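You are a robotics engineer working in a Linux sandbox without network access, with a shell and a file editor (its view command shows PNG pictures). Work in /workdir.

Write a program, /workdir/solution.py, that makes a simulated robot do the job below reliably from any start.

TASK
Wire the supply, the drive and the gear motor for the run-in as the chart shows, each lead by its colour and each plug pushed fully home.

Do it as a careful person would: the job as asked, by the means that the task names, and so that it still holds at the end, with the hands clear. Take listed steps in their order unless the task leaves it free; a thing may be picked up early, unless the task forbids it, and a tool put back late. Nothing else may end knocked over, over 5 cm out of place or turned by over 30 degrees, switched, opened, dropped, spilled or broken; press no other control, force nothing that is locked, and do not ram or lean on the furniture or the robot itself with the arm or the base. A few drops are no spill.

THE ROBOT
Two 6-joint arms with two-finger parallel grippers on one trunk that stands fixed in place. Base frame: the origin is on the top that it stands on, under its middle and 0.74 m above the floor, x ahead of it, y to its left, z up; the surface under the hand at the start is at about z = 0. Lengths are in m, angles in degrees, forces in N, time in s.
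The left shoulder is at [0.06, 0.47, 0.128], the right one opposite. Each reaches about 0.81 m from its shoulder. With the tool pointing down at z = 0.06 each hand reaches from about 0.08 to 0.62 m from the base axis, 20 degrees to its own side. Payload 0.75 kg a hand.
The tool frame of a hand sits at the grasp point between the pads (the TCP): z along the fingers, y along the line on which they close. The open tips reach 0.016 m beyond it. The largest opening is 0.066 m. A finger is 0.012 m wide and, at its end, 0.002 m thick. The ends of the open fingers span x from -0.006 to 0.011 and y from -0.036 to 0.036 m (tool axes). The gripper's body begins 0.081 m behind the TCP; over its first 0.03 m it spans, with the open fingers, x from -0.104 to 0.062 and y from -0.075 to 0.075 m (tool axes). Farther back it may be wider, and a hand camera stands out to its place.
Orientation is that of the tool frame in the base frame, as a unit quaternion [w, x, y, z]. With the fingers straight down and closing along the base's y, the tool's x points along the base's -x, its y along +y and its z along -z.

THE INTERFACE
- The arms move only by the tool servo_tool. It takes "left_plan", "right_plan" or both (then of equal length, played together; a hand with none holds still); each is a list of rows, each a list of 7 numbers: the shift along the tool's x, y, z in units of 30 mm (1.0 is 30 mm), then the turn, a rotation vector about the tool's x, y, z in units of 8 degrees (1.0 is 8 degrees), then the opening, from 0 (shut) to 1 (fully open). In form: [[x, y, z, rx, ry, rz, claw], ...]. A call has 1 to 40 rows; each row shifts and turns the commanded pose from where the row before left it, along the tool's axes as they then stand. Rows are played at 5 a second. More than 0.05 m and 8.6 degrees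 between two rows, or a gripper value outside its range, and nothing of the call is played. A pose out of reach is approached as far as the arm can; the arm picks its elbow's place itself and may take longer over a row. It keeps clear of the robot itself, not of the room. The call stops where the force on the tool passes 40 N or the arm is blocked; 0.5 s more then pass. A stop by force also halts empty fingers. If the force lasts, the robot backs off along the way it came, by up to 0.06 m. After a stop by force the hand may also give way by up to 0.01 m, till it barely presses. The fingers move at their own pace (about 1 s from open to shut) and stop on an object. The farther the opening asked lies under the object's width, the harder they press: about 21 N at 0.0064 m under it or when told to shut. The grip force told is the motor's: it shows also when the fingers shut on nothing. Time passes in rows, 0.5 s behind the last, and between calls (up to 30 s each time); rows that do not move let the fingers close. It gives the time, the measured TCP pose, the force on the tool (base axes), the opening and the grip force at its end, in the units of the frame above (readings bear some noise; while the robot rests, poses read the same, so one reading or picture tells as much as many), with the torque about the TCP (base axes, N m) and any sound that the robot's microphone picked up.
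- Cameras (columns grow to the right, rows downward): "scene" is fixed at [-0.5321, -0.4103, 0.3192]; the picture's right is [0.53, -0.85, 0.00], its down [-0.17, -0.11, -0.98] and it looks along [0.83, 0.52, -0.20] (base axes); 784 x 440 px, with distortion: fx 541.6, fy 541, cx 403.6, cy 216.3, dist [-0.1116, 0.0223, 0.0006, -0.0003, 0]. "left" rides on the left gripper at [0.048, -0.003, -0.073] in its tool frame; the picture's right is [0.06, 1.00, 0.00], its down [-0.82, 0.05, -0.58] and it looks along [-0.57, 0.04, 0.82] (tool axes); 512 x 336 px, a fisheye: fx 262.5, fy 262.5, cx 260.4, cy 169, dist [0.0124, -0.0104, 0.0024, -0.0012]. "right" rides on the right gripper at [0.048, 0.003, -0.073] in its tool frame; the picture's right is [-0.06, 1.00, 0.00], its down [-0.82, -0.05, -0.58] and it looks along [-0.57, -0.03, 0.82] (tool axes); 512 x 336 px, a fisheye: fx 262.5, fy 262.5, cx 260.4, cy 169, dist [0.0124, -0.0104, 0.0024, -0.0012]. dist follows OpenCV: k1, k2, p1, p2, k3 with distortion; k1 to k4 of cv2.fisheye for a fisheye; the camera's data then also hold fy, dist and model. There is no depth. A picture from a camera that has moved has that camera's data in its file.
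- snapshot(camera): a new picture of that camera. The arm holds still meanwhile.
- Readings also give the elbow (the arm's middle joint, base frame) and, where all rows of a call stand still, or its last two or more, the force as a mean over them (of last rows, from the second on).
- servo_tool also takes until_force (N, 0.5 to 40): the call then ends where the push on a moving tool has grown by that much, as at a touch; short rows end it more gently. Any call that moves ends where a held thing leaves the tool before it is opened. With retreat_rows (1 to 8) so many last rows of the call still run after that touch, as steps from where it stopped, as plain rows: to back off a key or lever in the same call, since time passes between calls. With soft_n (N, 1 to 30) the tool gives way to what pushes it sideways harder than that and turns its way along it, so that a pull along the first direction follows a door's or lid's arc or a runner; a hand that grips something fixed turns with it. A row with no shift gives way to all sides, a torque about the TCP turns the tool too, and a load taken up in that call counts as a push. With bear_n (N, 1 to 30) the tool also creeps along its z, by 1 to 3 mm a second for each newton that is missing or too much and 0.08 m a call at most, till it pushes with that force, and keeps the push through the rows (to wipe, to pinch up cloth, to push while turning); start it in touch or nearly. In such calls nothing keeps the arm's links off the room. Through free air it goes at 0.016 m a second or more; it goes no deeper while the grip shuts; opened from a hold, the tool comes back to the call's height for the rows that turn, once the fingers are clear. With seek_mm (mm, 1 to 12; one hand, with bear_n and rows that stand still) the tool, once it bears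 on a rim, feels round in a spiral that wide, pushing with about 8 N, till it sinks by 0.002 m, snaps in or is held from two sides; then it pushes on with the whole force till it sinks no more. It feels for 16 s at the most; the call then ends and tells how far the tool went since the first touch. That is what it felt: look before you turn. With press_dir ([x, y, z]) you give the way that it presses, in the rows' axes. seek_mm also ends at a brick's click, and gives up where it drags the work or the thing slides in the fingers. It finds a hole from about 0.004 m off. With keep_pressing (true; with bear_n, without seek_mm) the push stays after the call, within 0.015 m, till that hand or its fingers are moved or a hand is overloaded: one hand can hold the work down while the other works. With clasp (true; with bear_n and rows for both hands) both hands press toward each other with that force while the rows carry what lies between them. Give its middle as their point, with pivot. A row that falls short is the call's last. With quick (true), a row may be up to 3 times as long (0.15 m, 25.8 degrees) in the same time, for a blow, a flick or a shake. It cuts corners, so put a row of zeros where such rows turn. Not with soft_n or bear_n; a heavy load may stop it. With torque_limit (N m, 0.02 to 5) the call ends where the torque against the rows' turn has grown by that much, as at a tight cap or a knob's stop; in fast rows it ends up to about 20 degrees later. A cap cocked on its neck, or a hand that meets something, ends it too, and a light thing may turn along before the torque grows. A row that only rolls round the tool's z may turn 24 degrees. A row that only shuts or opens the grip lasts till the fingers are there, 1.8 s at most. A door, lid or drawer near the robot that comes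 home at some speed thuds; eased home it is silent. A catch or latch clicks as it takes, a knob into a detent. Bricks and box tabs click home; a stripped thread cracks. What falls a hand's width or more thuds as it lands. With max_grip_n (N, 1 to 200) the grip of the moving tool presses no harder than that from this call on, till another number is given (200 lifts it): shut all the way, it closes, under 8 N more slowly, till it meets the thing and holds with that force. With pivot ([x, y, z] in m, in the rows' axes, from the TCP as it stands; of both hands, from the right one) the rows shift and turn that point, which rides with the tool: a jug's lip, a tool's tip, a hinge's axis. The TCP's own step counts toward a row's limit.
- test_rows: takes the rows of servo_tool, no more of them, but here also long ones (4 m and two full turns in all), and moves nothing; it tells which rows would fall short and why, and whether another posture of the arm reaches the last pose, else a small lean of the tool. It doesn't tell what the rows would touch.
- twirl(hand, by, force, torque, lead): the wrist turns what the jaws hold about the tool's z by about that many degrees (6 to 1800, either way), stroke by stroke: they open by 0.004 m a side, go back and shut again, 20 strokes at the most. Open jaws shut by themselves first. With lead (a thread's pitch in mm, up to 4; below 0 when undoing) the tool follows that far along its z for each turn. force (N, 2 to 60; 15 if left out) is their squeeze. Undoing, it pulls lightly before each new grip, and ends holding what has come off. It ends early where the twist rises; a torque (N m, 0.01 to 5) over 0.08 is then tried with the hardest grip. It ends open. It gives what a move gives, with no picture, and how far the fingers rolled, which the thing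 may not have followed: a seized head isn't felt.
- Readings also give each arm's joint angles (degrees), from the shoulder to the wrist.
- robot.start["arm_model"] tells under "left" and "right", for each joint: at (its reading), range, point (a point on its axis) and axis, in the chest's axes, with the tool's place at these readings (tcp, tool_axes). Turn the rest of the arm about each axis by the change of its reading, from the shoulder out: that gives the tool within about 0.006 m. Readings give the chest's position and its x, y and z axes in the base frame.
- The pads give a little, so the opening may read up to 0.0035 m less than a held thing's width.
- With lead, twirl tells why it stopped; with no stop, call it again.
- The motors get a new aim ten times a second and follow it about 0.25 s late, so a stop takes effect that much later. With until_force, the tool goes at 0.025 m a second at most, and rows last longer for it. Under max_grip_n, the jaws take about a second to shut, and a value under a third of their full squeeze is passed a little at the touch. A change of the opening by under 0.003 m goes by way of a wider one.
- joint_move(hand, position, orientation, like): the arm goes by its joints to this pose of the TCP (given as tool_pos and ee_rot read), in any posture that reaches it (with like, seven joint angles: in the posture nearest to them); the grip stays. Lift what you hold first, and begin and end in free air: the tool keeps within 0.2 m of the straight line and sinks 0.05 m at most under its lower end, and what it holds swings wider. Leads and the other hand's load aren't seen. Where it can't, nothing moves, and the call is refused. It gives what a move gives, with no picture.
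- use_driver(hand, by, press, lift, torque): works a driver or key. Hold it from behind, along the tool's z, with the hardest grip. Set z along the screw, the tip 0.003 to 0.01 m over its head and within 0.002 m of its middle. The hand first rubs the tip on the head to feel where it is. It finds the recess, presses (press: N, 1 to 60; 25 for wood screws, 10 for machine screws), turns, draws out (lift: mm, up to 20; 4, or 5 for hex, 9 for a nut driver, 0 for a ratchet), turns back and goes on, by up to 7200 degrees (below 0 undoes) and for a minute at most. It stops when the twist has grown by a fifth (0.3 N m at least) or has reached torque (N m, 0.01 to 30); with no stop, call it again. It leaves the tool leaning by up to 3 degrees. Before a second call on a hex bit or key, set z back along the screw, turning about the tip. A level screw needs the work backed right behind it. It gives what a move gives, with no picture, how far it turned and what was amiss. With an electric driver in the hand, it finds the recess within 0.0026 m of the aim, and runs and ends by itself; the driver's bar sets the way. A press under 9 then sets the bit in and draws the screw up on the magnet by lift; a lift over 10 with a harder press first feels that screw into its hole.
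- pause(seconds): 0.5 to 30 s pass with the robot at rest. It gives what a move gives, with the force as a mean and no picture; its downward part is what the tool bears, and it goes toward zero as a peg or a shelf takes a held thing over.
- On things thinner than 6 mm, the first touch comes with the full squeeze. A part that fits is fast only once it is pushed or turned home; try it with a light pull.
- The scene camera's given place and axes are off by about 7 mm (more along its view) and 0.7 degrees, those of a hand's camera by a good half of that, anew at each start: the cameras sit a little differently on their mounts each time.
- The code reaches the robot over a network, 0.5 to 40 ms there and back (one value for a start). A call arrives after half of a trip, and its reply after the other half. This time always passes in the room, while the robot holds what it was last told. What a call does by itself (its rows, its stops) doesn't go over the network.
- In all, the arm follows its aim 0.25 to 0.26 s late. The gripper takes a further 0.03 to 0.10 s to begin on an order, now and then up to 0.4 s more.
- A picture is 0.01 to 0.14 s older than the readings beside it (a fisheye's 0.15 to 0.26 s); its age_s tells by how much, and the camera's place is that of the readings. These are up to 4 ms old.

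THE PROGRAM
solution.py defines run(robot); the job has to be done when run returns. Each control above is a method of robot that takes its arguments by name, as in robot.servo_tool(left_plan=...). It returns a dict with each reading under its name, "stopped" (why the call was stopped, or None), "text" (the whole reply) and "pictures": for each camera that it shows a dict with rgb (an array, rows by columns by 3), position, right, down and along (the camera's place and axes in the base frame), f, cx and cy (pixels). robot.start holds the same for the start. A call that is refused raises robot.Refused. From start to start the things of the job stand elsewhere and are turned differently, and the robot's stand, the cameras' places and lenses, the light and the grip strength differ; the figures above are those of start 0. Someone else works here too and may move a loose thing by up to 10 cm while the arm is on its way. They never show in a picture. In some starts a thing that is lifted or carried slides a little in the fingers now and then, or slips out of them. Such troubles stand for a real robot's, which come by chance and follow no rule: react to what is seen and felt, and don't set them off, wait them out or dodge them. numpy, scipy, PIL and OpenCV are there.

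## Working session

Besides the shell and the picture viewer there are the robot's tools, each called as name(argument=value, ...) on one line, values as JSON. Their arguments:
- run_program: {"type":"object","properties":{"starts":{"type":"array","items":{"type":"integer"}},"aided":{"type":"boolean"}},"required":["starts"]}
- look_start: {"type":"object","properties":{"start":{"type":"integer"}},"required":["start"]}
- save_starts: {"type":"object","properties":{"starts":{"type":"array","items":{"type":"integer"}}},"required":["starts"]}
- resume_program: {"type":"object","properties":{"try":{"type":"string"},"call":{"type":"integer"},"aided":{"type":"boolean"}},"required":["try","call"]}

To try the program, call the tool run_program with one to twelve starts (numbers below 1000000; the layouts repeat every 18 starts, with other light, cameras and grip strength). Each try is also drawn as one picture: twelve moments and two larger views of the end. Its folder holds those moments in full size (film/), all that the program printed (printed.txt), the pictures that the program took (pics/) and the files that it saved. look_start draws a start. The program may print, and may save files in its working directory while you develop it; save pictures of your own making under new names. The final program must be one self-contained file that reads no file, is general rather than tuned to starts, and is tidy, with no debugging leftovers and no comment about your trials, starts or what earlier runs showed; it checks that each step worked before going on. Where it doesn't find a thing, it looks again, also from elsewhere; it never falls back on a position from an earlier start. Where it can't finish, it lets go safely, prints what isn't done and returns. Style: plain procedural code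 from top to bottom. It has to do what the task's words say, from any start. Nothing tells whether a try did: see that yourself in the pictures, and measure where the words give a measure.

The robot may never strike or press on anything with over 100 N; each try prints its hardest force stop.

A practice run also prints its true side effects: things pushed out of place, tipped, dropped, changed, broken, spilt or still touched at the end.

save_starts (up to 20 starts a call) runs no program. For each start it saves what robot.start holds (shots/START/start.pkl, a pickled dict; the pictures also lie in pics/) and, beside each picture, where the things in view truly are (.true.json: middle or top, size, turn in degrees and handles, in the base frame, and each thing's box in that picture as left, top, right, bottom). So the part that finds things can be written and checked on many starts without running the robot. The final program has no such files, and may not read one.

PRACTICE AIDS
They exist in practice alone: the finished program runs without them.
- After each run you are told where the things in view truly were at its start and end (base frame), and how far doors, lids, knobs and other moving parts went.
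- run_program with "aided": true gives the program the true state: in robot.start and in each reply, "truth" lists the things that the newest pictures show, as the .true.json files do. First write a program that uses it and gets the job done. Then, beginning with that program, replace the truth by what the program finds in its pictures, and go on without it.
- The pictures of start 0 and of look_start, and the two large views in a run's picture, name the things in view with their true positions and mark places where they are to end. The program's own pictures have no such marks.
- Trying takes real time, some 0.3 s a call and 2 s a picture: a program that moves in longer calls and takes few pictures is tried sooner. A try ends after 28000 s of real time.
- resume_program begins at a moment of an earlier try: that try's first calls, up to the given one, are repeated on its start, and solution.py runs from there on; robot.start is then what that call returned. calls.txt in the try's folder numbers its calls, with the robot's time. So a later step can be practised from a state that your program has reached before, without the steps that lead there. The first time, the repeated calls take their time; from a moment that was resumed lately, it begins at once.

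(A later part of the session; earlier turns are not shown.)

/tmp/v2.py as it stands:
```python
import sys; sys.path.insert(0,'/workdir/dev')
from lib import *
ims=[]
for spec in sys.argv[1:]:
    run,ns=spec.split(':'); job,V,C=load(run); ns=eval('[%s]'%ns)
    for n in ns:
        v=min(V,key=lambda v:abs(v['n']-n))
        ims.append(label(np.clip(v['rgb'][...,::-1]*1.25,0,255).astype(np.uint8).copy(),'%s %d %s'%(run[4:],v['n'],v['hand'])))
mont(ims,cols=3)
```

View /workdir/runs/046_start54/film.png

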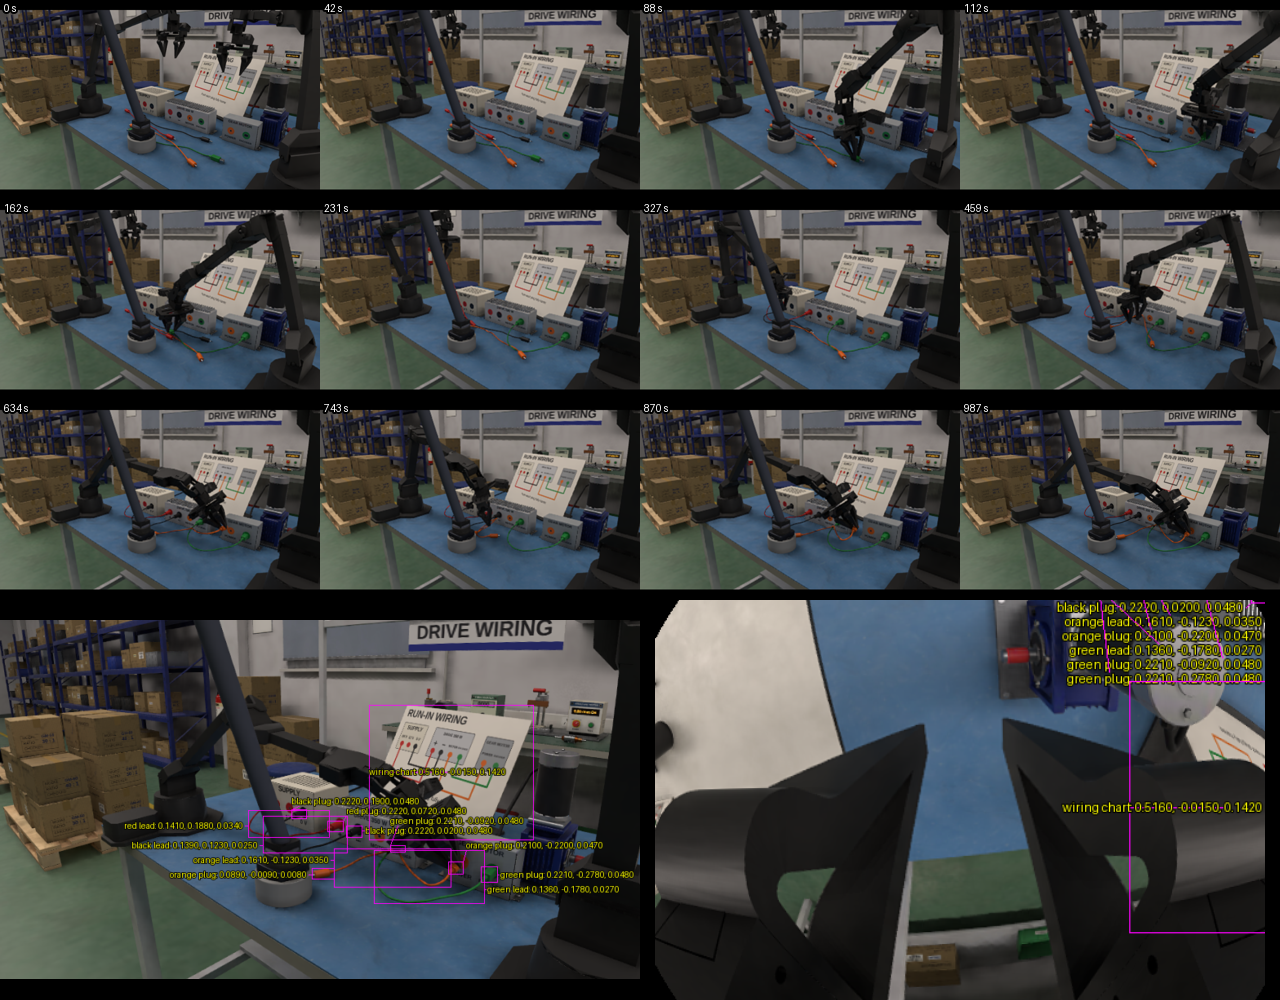

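```bash
cd /workdir; /tmp/l.sh 046_start50 190 | grep -n -i -E "green|ROLL|now|neck|lay down|pull" | head -70; cat src/g_start.py | sed -n 60,116p
```

```text
3:[37] == LEAD green 0 [0, 0, 0, 0] {'red': -0.3, 'black': -1.0, 'orange': -0.9, 'green': -2.9}
4:[37] GRIP right green motor ENCODER body [-0.173 -0.199] -86 8 19 -5 cost 1.0
6:[45] pull [-0.1716 -0.1986] to [-0.1   -0.329  0.09 ] -78 end [-0.2002  0.1552] -> [-0.1742  0.0049] 103
7:[65] == LEAD green 1 [0, 0, 0, 0] {'red': -0.3, 'black': -1.0, 'orange': -0.7, 'green': -3.0}
13:[79] GRIP right green None cable [-0.164 -0.062] 90 0 0 0 cost 4.2
15:[86] lay down at [-0.1001 -0.0533  0.0157] [83.4181  0.      0.    ] 
16:[91] == LEAD green 1 [0, 0, 0, 1] {'red': -0.3, 'black': -1.0, 'orange': -0.7, 'green': -3.0}
18:[93] GRIP right green ENCODER body [-0.092  0.007] 95 0 19 0 cost 3.8
20:[95] == LEAD green 1 [0, 0, 0, 2] {'red': -0.3, 'black': -0.2, 'orange': -0.9, 'green': -2.7}
21:[95] GRIP right green None cable [-0.098 -0.052] 80 0 0 0 cost 4.3
23:[102] lay down at [-0.1271 -0.0536  0.0157] [67.1009  0.      0.    ] 
24:[107] == LEAD green 1 [0, 0, 0, 3] {'red': -0.3, 'black': -1.0, 'orange': -0.9, 'green': -1.6}
26:[109] GRIP right green ENCODER body [-0.116  0.001] 80 0 19 0 cost 1.3
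28:[111] == LEAD green 1 [0, 0, 0, 4] {'red': -0.2, 'black': -1.0, 'orange': -0.9, 'green': -3.1}
29:[113] == LEAD green 1 [0, 0, 0, 5] {'red': -0.2, 'black': -1.0, 'orange': -0.9, 'green': -2.1}
30:[113] GRIP right green None cable [-0.122 -0.038] 70 0 0 0 cost 3.6
32:[120] lay down at [-0.2513 -0.1391  0.0157] [21.3509 -0.      0.    ] 
33:[125] == LEAD black 1 [0, 0, 0, 6] {'red': -0.2, 'black': -1.0, 'orange': -0.9, 'green': 0.5}
36:[134] pull [-0.0613  0.2555] to [-0.1    0.279  0.09 ] 60 end [-0.0385 -0.0998] -> [-0.0577 -0.0313] -68
37:[155] == LEAD black 2 [0, 0, 0, 5] {'red': -1.5, 'black': -3.1, 'orange': -0.9, 'green': -0.2}
41:[209] == LEAD red 3 [0, 0, 0, 5] {'red': -1.5, 'orange': -0.9, 'green': -0.2}
44:[219] pull [-0.1059  0.3655] to [-0.1    0.399  0.14 ] 78 end [-0.0728  0.0113] -> [-0.083   0.0821] -80
45:[240] == LEAD red 4 [0, 0, 0, 5] {'red': -3.4, 'orange': -1.1, 'green': -0.2}
49:[273] == LEAD orange 5 [0, 0, 0, 5] {'orange': -1.1, 'green': -0.2}
52:[282] pull [-0.0988 -0.17  ] to [-0.1   -0.371  0.115] -78 end [-0.1044  0.1812] -> [-0.1083 -0.0401] 87
53:[304] == LEAD orange 6 [0, 0, 0, 5] {'orange': -3.1, 'green': -0.6}
57:[334] == LEAD green 7 [0, 0, 0, 5] {'green': -0.6}
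59:[336] GRIP right green ENCODER body [-0.223 -0.122] 26 0 19 0 cost 0.0
61:[338] == LEAD green 7 [0, 0, 0, 6] {'green': -3.9}
62:[341] ROLL right [-0.222 -0.121] 27 -90 [27.  0. 33.] [-0.246 -0.117  0.019] [ 31.  -0. -11.]
63:[345] neck 0.0066 [ 0.75 -5.35  3.25]
64:[353] now [([-0.232, -0.11], 39, -63, 0.94)]
65:[353] == LEAD green 7 [0, 0, 0, 7] {'green': -3.2}
66:[356] ROLL right [-0.231 -0.11 ] 39 -63 [ 39.   0. -11.] [-0.242 -0.128  0.016] [39.  0. 44.]
67:[360] neck 0.0099 [-1.56  3.09 11.85]
68:[368] now [([-0.237, -0.104], 46, -56, 0.95)]
69:[368] == LEAD green 7 [0, 0, 0, 8] {'green': -2.5}
70:[371] ROLL right [-0.237 -0.105] 46 33 [46.  0. 44.] [-0.252 -0.117  0.019] [ 46.   0. -11.]
71:[375] neck 0.0062 [-0.39 -3.85  3.71]
72:[383] now [([-0.235, -0.109], 40, -59, 0.95)]
73:[383] == LEAD green 7 [0, 0, 0, 9] {'green': -1.8}
74:[386] ROLL right [-0.235 -0.109] 39 -59 [ 39.   0. -11.] [-0.245 -0.128  0.016] [39.  0. 44.]
75:[390] neck 0.0105 [-0.62 -1.46 10.56]
76:[395] now [([-0.235, -0.109], 40, -58, 0.94)]
77:[395] == LEAD green 7 [0, 0, 0, 10] {'green': -1.1}
78:[398] ROLL right [-0.234 -0.109] 40 -58 [40.  0. 44.] [-0.251 -0.12   0.019] [ 40.   0. -11.]
79:[402] neck 0.0064 [ 0.54 -6.69  5.59]
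80:[410] now [([-0.235, -0.114], 39, -60, 0.95)]
81:[410] == LEAD green 7 [0, 0, 0, 11] {'green': -0.4}
82:[413] ROLL right [-0.235 -0.114] 38 -59 [ 38.   0. -11.] [-0.245 -0.132  0.016] [38. -0. 44.]
83:[417] neck 0.0107 [-1.45  0.34  9.29]
84:[422] now [([-0.234, -0.114], 40, -58, 0.95)]
85:[422] == LEAD green 7 [0, 0, 0, 12] {'green': 0.3}
86:[425] ROLL right [-0.235 -0.114] 40 -58 [40.  0. 44.] [-0.259 -0.115  0.019] [ 44.   0. -11.]
87:[429] neck 0.0063 [ 0.24 -4.92  3.95]
88:[437] now [([-0.244, -0.107], 48, -64, 0.95)]
89:[437] == LEAD green 7 [0, 0, 0, 13] {'green': 1.0}
90:[441] ROLL right [-0.245 -0.107] 48 -61 [-132.   -0.   33.] [-0.26  -0.129  0.018] [-132.    0.  -22.]
91:[445] neck 0.0065 [-2.94  4.91  0.66]
92:[454] now [([-0.248, -0.103], 54, 33, 0.95)]
93:[454] == LEAD green 7 [0, 0, 0, 14] {'green': 1.7}
94:[459] ROLL right [-0.252 -0.108] 55 -90 [55.  0. 44.] [-0.28  -0.113  0.016] [ 59.  -0. -44.]
95:[463] neck 0.0049 [-0.12 -5.96  5.24]
96:[471] now [([-0.256, -0.103], 56, -90, 0.82)]
97:[471] == LEAD green 7 [0, 0, 0, 15] {'green': 2.4}
98:[474] ROLL right [-0.255 -0.101] 55 -90 [-125.   -0.   44.] [-0.257 -0.132  0.018] [-129.    0.  -22.]
99:[478] neck 0.0065 [-4.58  6.99 -0.24]
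100:[486] now [([-0.25, -0.107], 57, 0, 0.84)]
101:[486] == LEAD green 7 [0, 0, 0, 16] {'green': 3.1}
102:[486] GRIP right green ENCODER body [-0.25  -0.107] 57 0 19 0 cost 0.0

def learn_arm(job, hand):
    """Look at the sockets from several sides to learn how the arm and its camera stand; True if enough showed."""
    work_with(job, hand)
    side, views = own_side(job, hand), []
    for x, y, z, heading, pitch in CALIBRATION_POSES:
        known = sum(len(view["discs"]) for view in views) >= 6
        margin = 0.02 if known else 0.045
        goal = nearest_posture(job, hand, (x, side * y, z), side * heading, pitch, FULL_OPENING, margin)
        if not go(job, hand, goal, FULL_OPENING, margin):
            continue
        view = look(job, hand)
        view.update(discs=disc_edges(view, camera_of(job, view), 16 if known else 45), survey=z > 0.12)
        views.append(view)
        job["views"].append(view)
        if len(views) > 2:
            job[hand]["fingers"] = finger_edges(job, views)
        calibrate(job)
    for view in views:
        view["open"] = finger_distance(job, view)
        view["discs"] = disc_edges(view, camera_of(job, view), 6)
    calibrate(job)
    return sum(len(view["discs"]) for view in views) >= 8


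def first_pictures(job):
    """The scene camera's picture at the start, then new ones as the hands tour high above the bench."""
    yield job["robot"].start["pictures"]["scene"]
    for x, y, heading, pitch, cameras in TOUR:
        for hand in HANDS:
            take_over(job, hand)
            goal = inverse(hand, (np.array([x, SIDE[hand] * y, TOUR_HEIGHT]), tool_axes(SIDE[hand] * heading, pitch)))
            raised = raised_posture(hand, job[hand]["q"], TOUR_HEIGHT)
            follow(job, hand, joint_path(job[hand]["q"], raised) + joint_path(raised, goal), FULL_OPENING, rest=2)
        for camera in cameras:
            yield job["robot"].snapshot(camera=camera)["pictures"][camera]


def get_ready(job):
    """Find the sockets, read the chart, learn both arms and find the leads; False if the sockets are not found."""
    for picture in first_pictures(job):
        place = find_bench(picture) if job["bench"] is None else job["bench"]
        if place is not None:
            assume_bench(job, place)
            source = supply_socket(place, picture)
            note("bench", place, "chart", source)
            if source is not None:
                job["chart"]["red"] = source, "+"
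                break
    if job["bench"] is None:
        return False
    learnt = [learn_arm(job, hand) for hand in HANDS]
    note("learnt", learnt, [sum(len(view["discs"]) for view in job["views"] if view["hand"] == hand) for hand in HANDS])
    for view in job["views"]:
        if view["survey"]:
            notice(job, view)
    return any(learnt)
```

View /workdir/runs/046_start50/film.png

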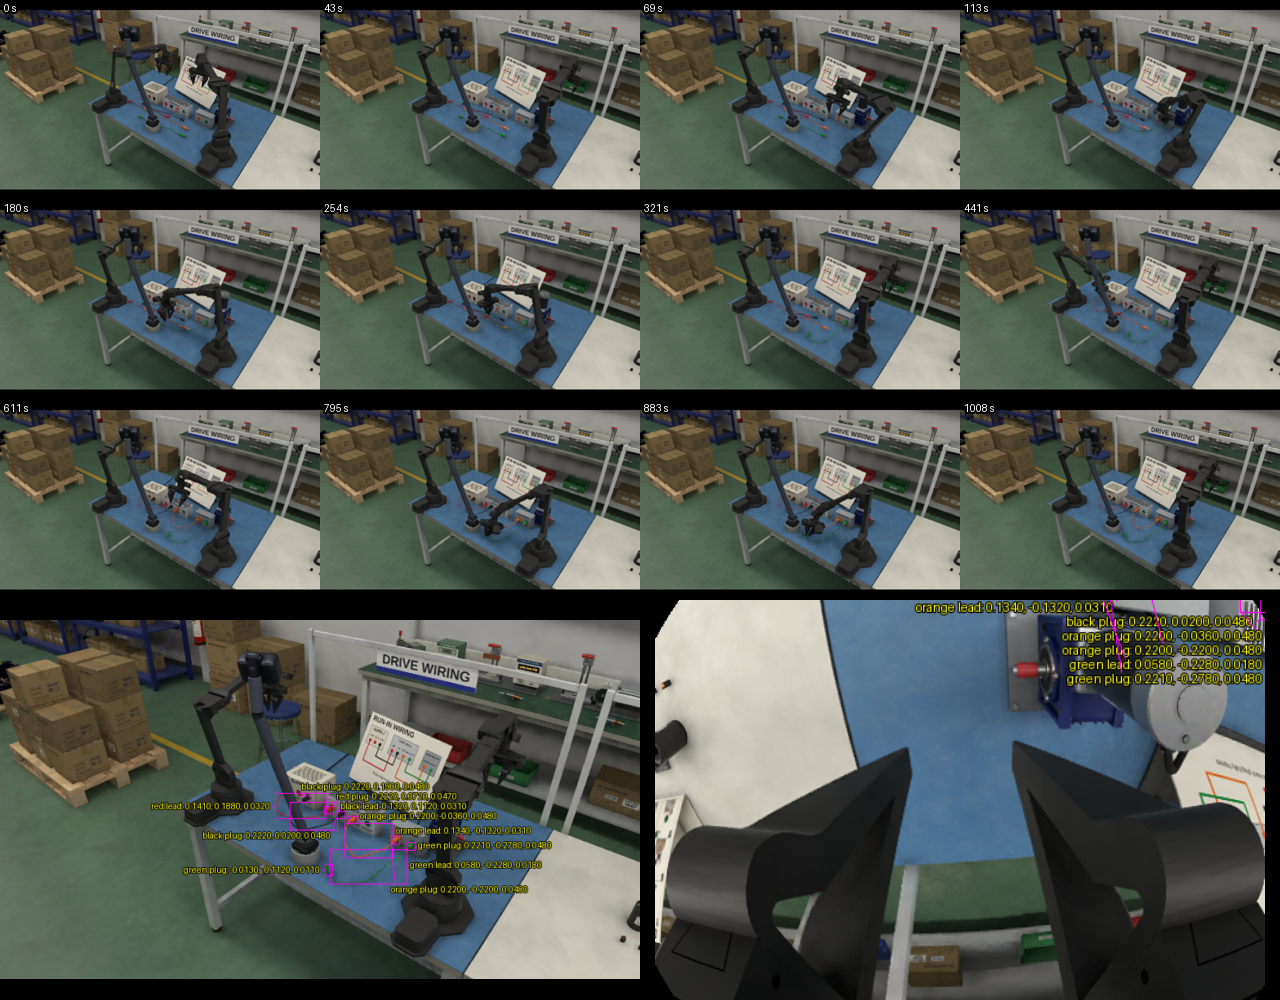

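```bash
cd /workdir; for d in runs/038* runs/04[2356]*; do n=$(grep -c ROLL $d/notes.txt); s=$(grep -c "green None" $d/notes.txt); [ "$n" != 0 ] && { echo $d rolls $n shifts $s snaps $(grep -c "'snap'" $d/notes.txt); grep -E "ROLL|now" $d/notes.txt | head -8 | cut -c1-140; }; done; awk -F'[][]' '$2>=91 && $2<=125' runs/046_start50/notes.txt | cut -c1-160; grep checkpoint runs/046_start50/notes.txt | head -12 | tr '\n' ' '; cat src/e_plug.py
```

```text
runs/046_start50 rolls 12 shifts 3 snaps 7
[341] ROLL right [-0.222 -0.121] 27 -90 [27.  0. 33.] [-0.246 -0.117  0.019] [ 31.  -0. -11.]
[353] now [([-0.232, -0.11], 39, -63, 0.94)]
[356] ROLL right [-0.231 -0.11 ] 39 -63 [ 39.   0. -11.] [-0.242 -0.128  0.016] [39.  0. 44.]
[368] now [([-0.237, -0.104], 46, -56, 0.95)]
[371] ROLL right [-0.237 -0.105] 46 33 [46.  0. 44.] [-0.252 -0.117  0.019] [ 46.   0. -11.]
[383] now [([-0.235, -0.109], 40, -59, 0.95)]
[386] ROLL right [-0.235 -0.109] 39 -59 [ 39.   0. -11.] [-0.245 -0.128  0.016] [39.  0. 44.]
[395] now [([-0.235, -0.109], 40, -58, 0.94)]
[91] == LEAD green 1 [0, 0, 0, 1] {'red': -0.3, 'black': -1.0, 'orange': -0.7, 'green': -3.0}
[93] survey right -0.11 0.06 0 [([-0.092, 0.007], 95, 0, 0.93)]
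[93] GRIP right green ENCODER body [-0.092  0.007] 95 s/p/r 0 19 0 open 0.024 cost 3.8
[95] not there [([-0.093, 0.007], 93, 29, 0.79)]
[95] == LEAD green 1 [0, 0, 0, 2] {'red': -0.3, 'black': -0.2, 'orange': -0.9, 'green': -2.7}
[95] GRIP right green None cable [-0.098 -0.052] 80 s/p/r 0 0 0 open 0.020 cost 4.3
[101] shut 0.0 0.0021 [ 0.2 -1.  -0.3]
[102] lay down at [-0.1271 -0.0536  0.0157] [67.1009  0.      0.    ] 
[107] == LEAD green 1 [0, 0, 0, 3] {'red': -0.3, 'black': -1.0, 'orange': -0.9, 'green': -1.6}
[109] survey right -0.11 0.06 0 [([-0.116, 0.001], 80, 0, 0.98)]
[109] GRIP right green ENCODER body [-0.116  0.001] 80 s/p/r 0 19 0 open 0.024 cost 1.3
[111] not there [([-0.114, 0.001], 78, 77, 0.88)]
[111] == LEAD green 1 [0, 0, 0, 4] {'red': -0.2, 'black': -1.0, 'orange': -0.9, 'green': -3.1}
[113] == LEAD green 1 [0, 0, 0, 5] {'red': -0.2, 'black': -1.0, 'orange': -0.9, 'green': -2.1}
[113] GRIP right green None cable [-0.122 -0.038] 70 s/p/r 0 0 0 open 0.020 cost 3.6
[119] shut 0.0 0.0024 [-0.6 -0.3 -0.2]
[120] lay down at [-0.2513 -0.1391  0.0157] [21.3509 -0.      0.    ] 
[125] == LEAD black 1 [0, 0, 0, 6] {'red': -0.2, 'black': -1.0, 'orange': -0.9, 'green': 0.5}
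[125] GRIP left black 0 V body [-0.061  0.256] 93 s/p/r -27 19 -5 open 0.039 cost 1.9
checkpoint 36 checkpoint 47 checkpoint 64 checkpoint 91 checkpoint 94 checkpoint 107 checkpoint 110 checkpoint 112 checkpoint 125 checkpoint 136 checkpoint 154 checkpoint 167 

# ---------------------------------------------------------------- measuring a plug

# Half width, half height, corner radius and bevel of the bodies; half width and height of the green plug's metal shell.
ROUND_BODY = (0.0079, 0.0079, 0.0079, 0.0012)
BOX_BODY = (0.0078, 0.0073, 0.0015, 0.0015)
BOX_SHELL = (0.0055, 0.0035)


def plug_parts(colour):
    """Surface points of a plug's body and of its strain relief."""
    angles = (np.arange(32) + 0.5) * 2 * np.pi / 32
    ring = np.c_[0 * angles, np.cos(angles), np.sin(angles)]
    half_width, half_height, corner, bevel = BOX_BODY if colour == "green" else ROUND_BODY
    core = np.sign(ring) * [0, half_width - corner, half_height - corner]
    stations = [(0, bevel), (0.3 * bevel, 0.3 * bevel), (bevel, 0), (BODY_LENGTH / 2, 0)]
    body = [core + ring * (corner - inset) - [x, 0, 0] for back, inset in stations for x in (back, BODY_LENGTH - back)]
    relief = [ring * 0.0045 - [BODY_LENGTH, 0, 0], ring * CABLE_RADIUS - [BODY_LENGTH + RELIEF_LENGTH, 0, 0]]
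    return np.concatenate(body), np.concatenate(relief)


def plug_outline(view, colour, seen):
    """Points on the outline of a plug at this pose in the camera's frame, with their pixels and outward normals."""
    parts = plug_parts(colour)
    hulls = []
    for part in parts:
        corners = project(view, apply(seen, part)).astype(np.float32)
        order = cv2.convexHull(corners, returnPoints=False).ravel()
        hulls.append((part[np.r_[order, order[0]]], corners[np.r_[order, order[0]]]))
    outline = []
    for (points, corners), (_, other) in zip(hulls, hulls[::-1]):
        lengths = np.r_[0, np.cumsum(np.linalg.norm(np.diff(corners, axis=0), axis=1))]
        marks = np.arange(0, lengths[-1], max(2.0, lengths[-1] / 80))
        points = np.stack([np.interp(marks, lengths, column) for column in points.T], axis=-1)
        pixels = project(view, apply(seen, points))
        free = np.array([cv2.pointPolygonTest(other, tuple(pixel.tolist()), True) < -2.5 for pixel in pixels])
        free &= points[:, 0] > 0.001 - BODY_LENGTH - RELIEF_LENGTH
        outline.append((points[free], pixels[free], outline_normals(pixels)[free]))
    return [np.concatenate(pair) for pair in zip(*outline)]


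def dark_likeness(rgb):
    """Black plastic: dark, and not the blue of the bench in shadow."""
    r, g, b = np.moveaxis(np.asarray(rgb, np.float32), -1, 0)
    spread = (np.maximum(np.maximum(r, g), b) - np.minimum(np.minimum(r, g), b)) / (np.maximum(r, b) + 12)
    return ramp(g, 95, 70) * ramp(spread, 0.3, 0.18)


def lead_likeness(rgb, colour):
    return dark_likeness(rgb) if colour == "black" else likeness(rgb, colour)


def plug_edges(view, colour, seen, reach):
    def is_edge(inner, outer):
        if colour == "black":
            return lead_likeness(inner, colour) * ramp(outer.max(axis=-1) - inner.max(axis=-1), 8, 20)
        return lead_likeness(inner, colour) * (1 - lead_likeness(outer, colour))

    points, pixels, normals = plug_outline(view, colour, seen)
    pixels, rating = find_edges(view, pixels, normals, reach, is_edge)
    visible = sample(view["open"], pixels) > 2
    good = visible & (rating > 0.4)
    return points[good], pixels[good], normals[good], max(visible.sum(), len(good) // 2, 1)


def shifted(pose, x):
    """A plug's pose, shifted along and turned about its own axes at the middle of its body."""
    middle = np.array([-BODY_LENGTH / 2, 0.0, 0.0])
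    return compose(pose, (x[:3] + middle - turn(x[3:6]) @ middle, turn(x[3:6])))


def tilted(pose, angle):
    return shifted(pose, np.array([0, 0, 0, 0, angle, 0]))


def fit_plug(view, colour, camera, pose, spread, reaches=(7, 4, 3), touching=False):
    """Fit a plug's outline, starting at a pose known within the spread; also gives the share of the outline found.

    The outline may seem a little swollen, most at the sides.  A touching plug has the tip of its pin on the face.
    """
    def misses(x):
        sideways = abs(points[:, 1]) / LYING_HEIGHT
        swell = x[6] + sideways ** 2 * (x[7] + x[8] * (1 + 2 * points[:, 0] / BODY_LENGTH))
        return edge_misses(view, compose(to_camera, shifted(pose, x)), points, pixels, normals) + swell

    def residual(x):
        gap = apply(shifted(pose, x), [PIN_LENGTH[colour], 0, 0])[0] - 0.0004
        return np.r_[misses(x) / (EDGE_NOISE * np.sqrt(max(len(points) / 25, 1))), touching * gap / 0.0004]

    x, to_camera, share = np.zeros(9), invert(camera), 0.0
    for reach in reaches:
        points, pixels, normals, count = plug_edges(view, colour, compose(to_camera, shifted(pose, x)), reach)
        if len(points) < 10:
            return pose, 0.0
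        x = least_squares(residual, x, np.zeros(9), np.r_[spread, 0.25, 0.5, 0.4], rounds=3)
        share = np.sum(abs(misses(x)) < 1.2) / count
    return shifted(pose, x), share
```

```bash
cd /workdir; grep -h "GRIP left orange MOTOR" runs/045*/notes.txt | cut -c1-100;  grep -h "GRIP right black - " runs/045*/notes.txt | cut -c1-100; python3 - <<'E'
import re
for run,key in (('046_start55','right orange MOTOR'),):
    L=open('runs/%s/notes.txt'%run).read().split('\n')
    a=[k for k,l in enumerate(L) if 'GRIP '+key in l][0]
    b=next((k for k in range(a+1,len(L)) if '== LEAD' in L[k] or 'home?' in L[k]),len(L))
    print('-----',run); print('\n'.join(l[:150] for k,l in enumerate(L[a:b],a) if 'push' not in l or 'push' not in L[k+1]))
E
grep -n '"working"' src/*.py
```

```text
[85] GRIP left orange MOTOR body [-0.074 -0.192] 84 s/p/r 27 6 0 open 0.032 cost 5.3
[85] GRIP left orange MOTOR body [-0.076 -0.191] 82 s/p/r -8 5 -5 open 0.033 cost 4.1
[167] GRIP left orange MOTOR body [-0.075 -0.187] 83 s/p/r -8 6 -5 open 0.026 cost 4.4
[105] GRIP left orange MOTOR body [-0.079 -0.188] 90 s/p/r -8 5 -5 open 0.026 cost 4.8
[207] GRIP left orange MOTOR body [-0.089 -0.18 ] 89 s/p/r 16 6 -5 open 0.029 cost 5.0
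[86] GRIP left orange MOTOR body [-0.075 -0.185] 85 s/p/r -8 5 -5 open 0.026 cost 4.3
[85] GRIP left orange MOTOR body [-0.077 -0.191] 83 s/p/r -8 6 -5 open 0.033 cost 4.1
[211] GRIP right black - body [-0.071  0.186] -96 s/p/r 0 19 11 open 0.031 cost 2.5
[156] GRIP right black - body [-0.049 -0.05 ] -79 s/p/r 0 19 11 open 0.031 cost 2.3
[216] GRIP right black - body [-0.073  0.185] -97 s/p/r 0 19 11 open 0.031 cost 2.5
[97] GRIP right black - body [-0.074  0.185] -96 s/p/r 0 19 11 open 0.031 cost 2.5
[202] GRIP right black - body [-0.059  0.154] -109 s/p/r 0 19 18 open 0.031 cost 4.2
[216] GRIP right black - body [-0.047  0.146] -95 s/p/r 0 19 18 open 0.031 cost 4.1
[98] GRIP right black - body [-0.075  0.186] -97 s/p/r 0 19 11 open 0.031 cost 2.5
[112] GRIP right black - body [-0.067  0.18 ] -83 s/p/r 8 14 5 open 0.033 cost 3.0
[132] GRIP right black - body [-0.074  0.216] -29 s/p/r 0 19 0 open 0.031 cost 1.8
[204] GRIP right black - body [-0.077  0.184] -101 s/p/r 0 14 5 open 0.031 cost 2.5
[203] GRIP right black - body [-0.075  0.184] -100 s/p/r 0 19 11 open 0.031 cost 2.5
----- 046_start55
[126] GRIP right orange MOTOR body [-0.105  0.004] 91 s/p/r 0 19 0 open 0.031 cost 0.0
[130] close fit 1.0 [0.  0.8 0. ] 0.0
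[133] shut 0.0 0.0135 [0.3 0.7 0.2]
checkpoint 135
[137]    held 0.96 [  9.    0.  -14.1] [-0.5 18.1 -0.2]
[137]    tip [-30.3  -0.4   1.5] off [ 0.1  0.1 -0.2]
[147]    push 15 [ 1.6  0.5 -0.9] [-15.6 -13.4   6.4] [0. 0. 0.]
[148]    held 0.88 [  8.4  -0.  -12.9] [-0.9 17.9 -0.3]
[148]    tip [0.7 0.1 0.3] off [-0.1  0.4 -0.4]
[150]    held 0.9 [  8.4  -0.  -12.8] [-0.8 17.7 -0.3]
[150]    tip [-27.3  -0.1  -1.3] off [ 0.1 -0.   0.1]
[158]    push 14 [ 0.7  0.5 -1. ] [-15.2 -16.2   6.1] [0. 0. 0.]
[159]    held 0.88 [  8.2  -0.  -12.5] [-1.1 17.5 -0.3]
[159]    tip [ 0.5  0.2 -0.3] off [ 0.   0.2 -0.4]
[161]    held 0.9 [  8.2  -0.1 -12.3] [-1.  17.2 -0.3]
[161]    tip [-27.5   1.    0.2] off [-0.2 -0.1  0. ]
[169]    push 14 [ 1.1  0.4 -1. ] [-15.7 -15.3   4.9] [0. 0. 0.]
[170]    held 0.88 [  8.2  -0.  -11.7] [-1.  17.  -0.3]
[170]    tip [0.6 0.1 1.2] off [ 0.1  0.2 -0.2]
[172]    held 0.88 [  8.2  -0.1 -12.2] [-1.  17.  -0.3]
[172]    tip [-27.    0.1  -0.8] off [-0.2  0.   0.1]
[184]    push 19 [ 1.8  0.3 -3.6] [-19.6 -15.1   5.1] [0. 0. 0.]
[185]    held 0.88 [  7.5  -0.2 -11.9] [-1.8 16.9 -0.5]
[185]    tip [ 0.6 -0.1 -4.6] off [ 0.2  0.2 -0.3]
[187]    held 0.94 [  7.8  -0.1 -10.7] [-1.3 15.9 -0.4]
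[187]    tip [-27.4   0.6   0.5] off [-0.1  0.3  0.3]
[198]    push 14 [-2.9  2.9 -2.3] [-18.5  -9.    2.6] [0. 0. 0.]
[199]    held 0.93 [  8.5  -0.1 -13. ] [-1.1 15.7 -0.3]
[199]    tip [-1.6  3.2 -0.9] off [-0.   0.  -0.2]
[201]    held 0.98 [  8.3  -0.1 -11.3] [-1.1 14.7 -0.3]
[201]    tip [-27.9  -0.3   1.6] off [-0.2  0.   0.1]
[211]    push 15 [ 1.   0.3 -1.9] [-15.7 -15.3   5.7] [0. 0. 0.]
[212]    held 0.93 [  7.9  -0.2 -11.6] [-1.6 14.5 -0.5]
[212]    tip [ 0.4  0.1 -5. ] off [ 0.1 -0.1 -0.2]
[214] lay down at [-0.1    -0.0306  0.0191] [90. 19.  0.] 
checkpoint 219
src/f_route.py:184:    job["working"] = hand
src/g_start.py:21:        "working": None,                        # the hand that is not parked
src/h_find.py:261:               + 0.5 * (hand != job["working"]), hand, x, y, z, heading, pitch)
src/j_insert.py:222:    hands = sorted(HANDS, key=lambda each: stretch(job, each, socket_place(name)) + 0.8 * (each != job["working"]))
src/k_run.py:66:    for name in sorted(job["plugged"], key=lambda name: SOCKETS[name][1] * own_side(job, job["working"]), reverse=True):
```

```bash
cd /workdir; python3 /tmp/v2.py 046_start55:137,148,150,199; awk -F'[][]' '$2>=137 && $2<=160' runs/046_start55/notes.txt | cut -c1-130;  awk -F'[][]' '$2>=228 && $2<=250' runs/046_start55/notes.txt | cut -c1-130
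```

```text
[137]    held 0.96 [  9.    0.  -14.1] [-0.5 18.1 -0.2]
[137]    tip [-30.3  -0.4   1.5] off [ 0.1  0.1 -0.2]
[143]    push 1 [-1.1  0.1 -0.5] [-5.1 -6.2  1.2] [0. 0. 0.]
[144]    push 5 [-0.3  0.1 -0.5] [ -8.4 -10.7   5.6] [0. 0. 0.]
[145]    push 8 [ 0.5  0.2 -0.5] [ -9.3 -11.1   4.5] [0. 0. 0.]
[146]    push 12 [ 1.2  0.3 -0.6] [-12.7 -12.9   3.5] [0. 0. 0.]
[147]    push 15 [ 1.6  0.5 -0.9] [-15.6 -13.4   6.4] [0. 0. 0.]
[148]    held 0.88 [  8.4  -0.  -12.9] [-0.9 17.9 -0.3]
[148]    tip [0.7 0.1 0.3] off [-0.1  0.4 -0.4]
[150]    held 0.9 [  8.4  -0.  -12.8] [-0.8 17.7 -0.3]
[150]    tip [-27.3  -0.1  -1.3] off [ 0.1 -0.   0.1]
[154]    push 0 [-2.4  0.2 -0.3] [-3.  -5.5  3.5] [0. 0. 0.]
[155]    push 4 [-1.3  0.2 -0.5] [ -7.8 -10.1   4.5] [0. 0. 0.]
[156]    push 7 [-0.3  0.2 -0.3] [ -9.5 -13.6   3.4] [0. 0. 0.]
[157]    push 11 [ 0.3  0.2 -0.5] [-13.3 -13.3   5.3] [0. 0. 0.]
[158]    push 14 [ 0.7  0.5 -1. ] [-15.2 -16.2   6.1] [0. 0. 0.]
[159]    held 0.88 [  8.2  -0.  -12.5] [-1.1 17.5 -0.3]
[159]    tip [ 0.5  0.2 -0.3] off [ 0.   0.2 -0.4]
[228] shut 0.0 0.0138 [-0.6 -0.4 -1.3]
[232]    held 0.96 [ 11.2  -0.2 -14.9] [-0.3 19.1 -0.1]
[232]    tip [-29.8  -1.   -0.4] off [ 0.2  0.  -0.3]
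[236]    push 0 [-0.1 -0.   0.1] [-3.1 -9.1  1.9] [0. 0. 0.]
[237]    push 4 [ 1.8  0.  -0. ] [-5.  -5.2  3. ] [0. 0. 0.]
[238]    push 7 [ 2.6 -0.   0.1] [-7.6 -6.5  6.2] [0. 0. 0.]
[239]    push 11 [ 3.9 -0.1 -0. ] [-8.2 -6.8  1.5] [ 0.  -0.  -0.1]
[240]    push 14 [ 4.4 -0.1 -0.2] [-10.6  -3.3   6.7] [ 0.  -0.2 -0.1]
[241]    push 18 [ 6.8 -0.  -0.3] [-10.4  -6.6   3.3] [ 0.  -0.3  0.1]
[242]    push 21 [ 8.6 -0.2 -0.3] [-14.5  -6.1   7.3] [ 0.  -0.4  0.4]
[243]    push 23 [ 8.6 -0.1 -0.4] [-14.9  -9.9   1.7] [ 0.  -0.4  0.4]
[244]    push 25 [ 8.6 -0.2 -0.4] [-17.2  -8.5   5.6] [ 0.  -0.4  0.4]
[249]    home? MOTOR 1.0 1.0 [-0.1  0.1  0.1] [-0.3 -0.2 -0.3]
[249] == LEAD green 4 [0, 0, 0, 0] {'black': -1.0, 'green': -1.3}
[249] GRIP right green motor ENCODER body [-0.082 -0.292] -100 s/p/r 0 14 0 open 0.031 cost 0.4
```

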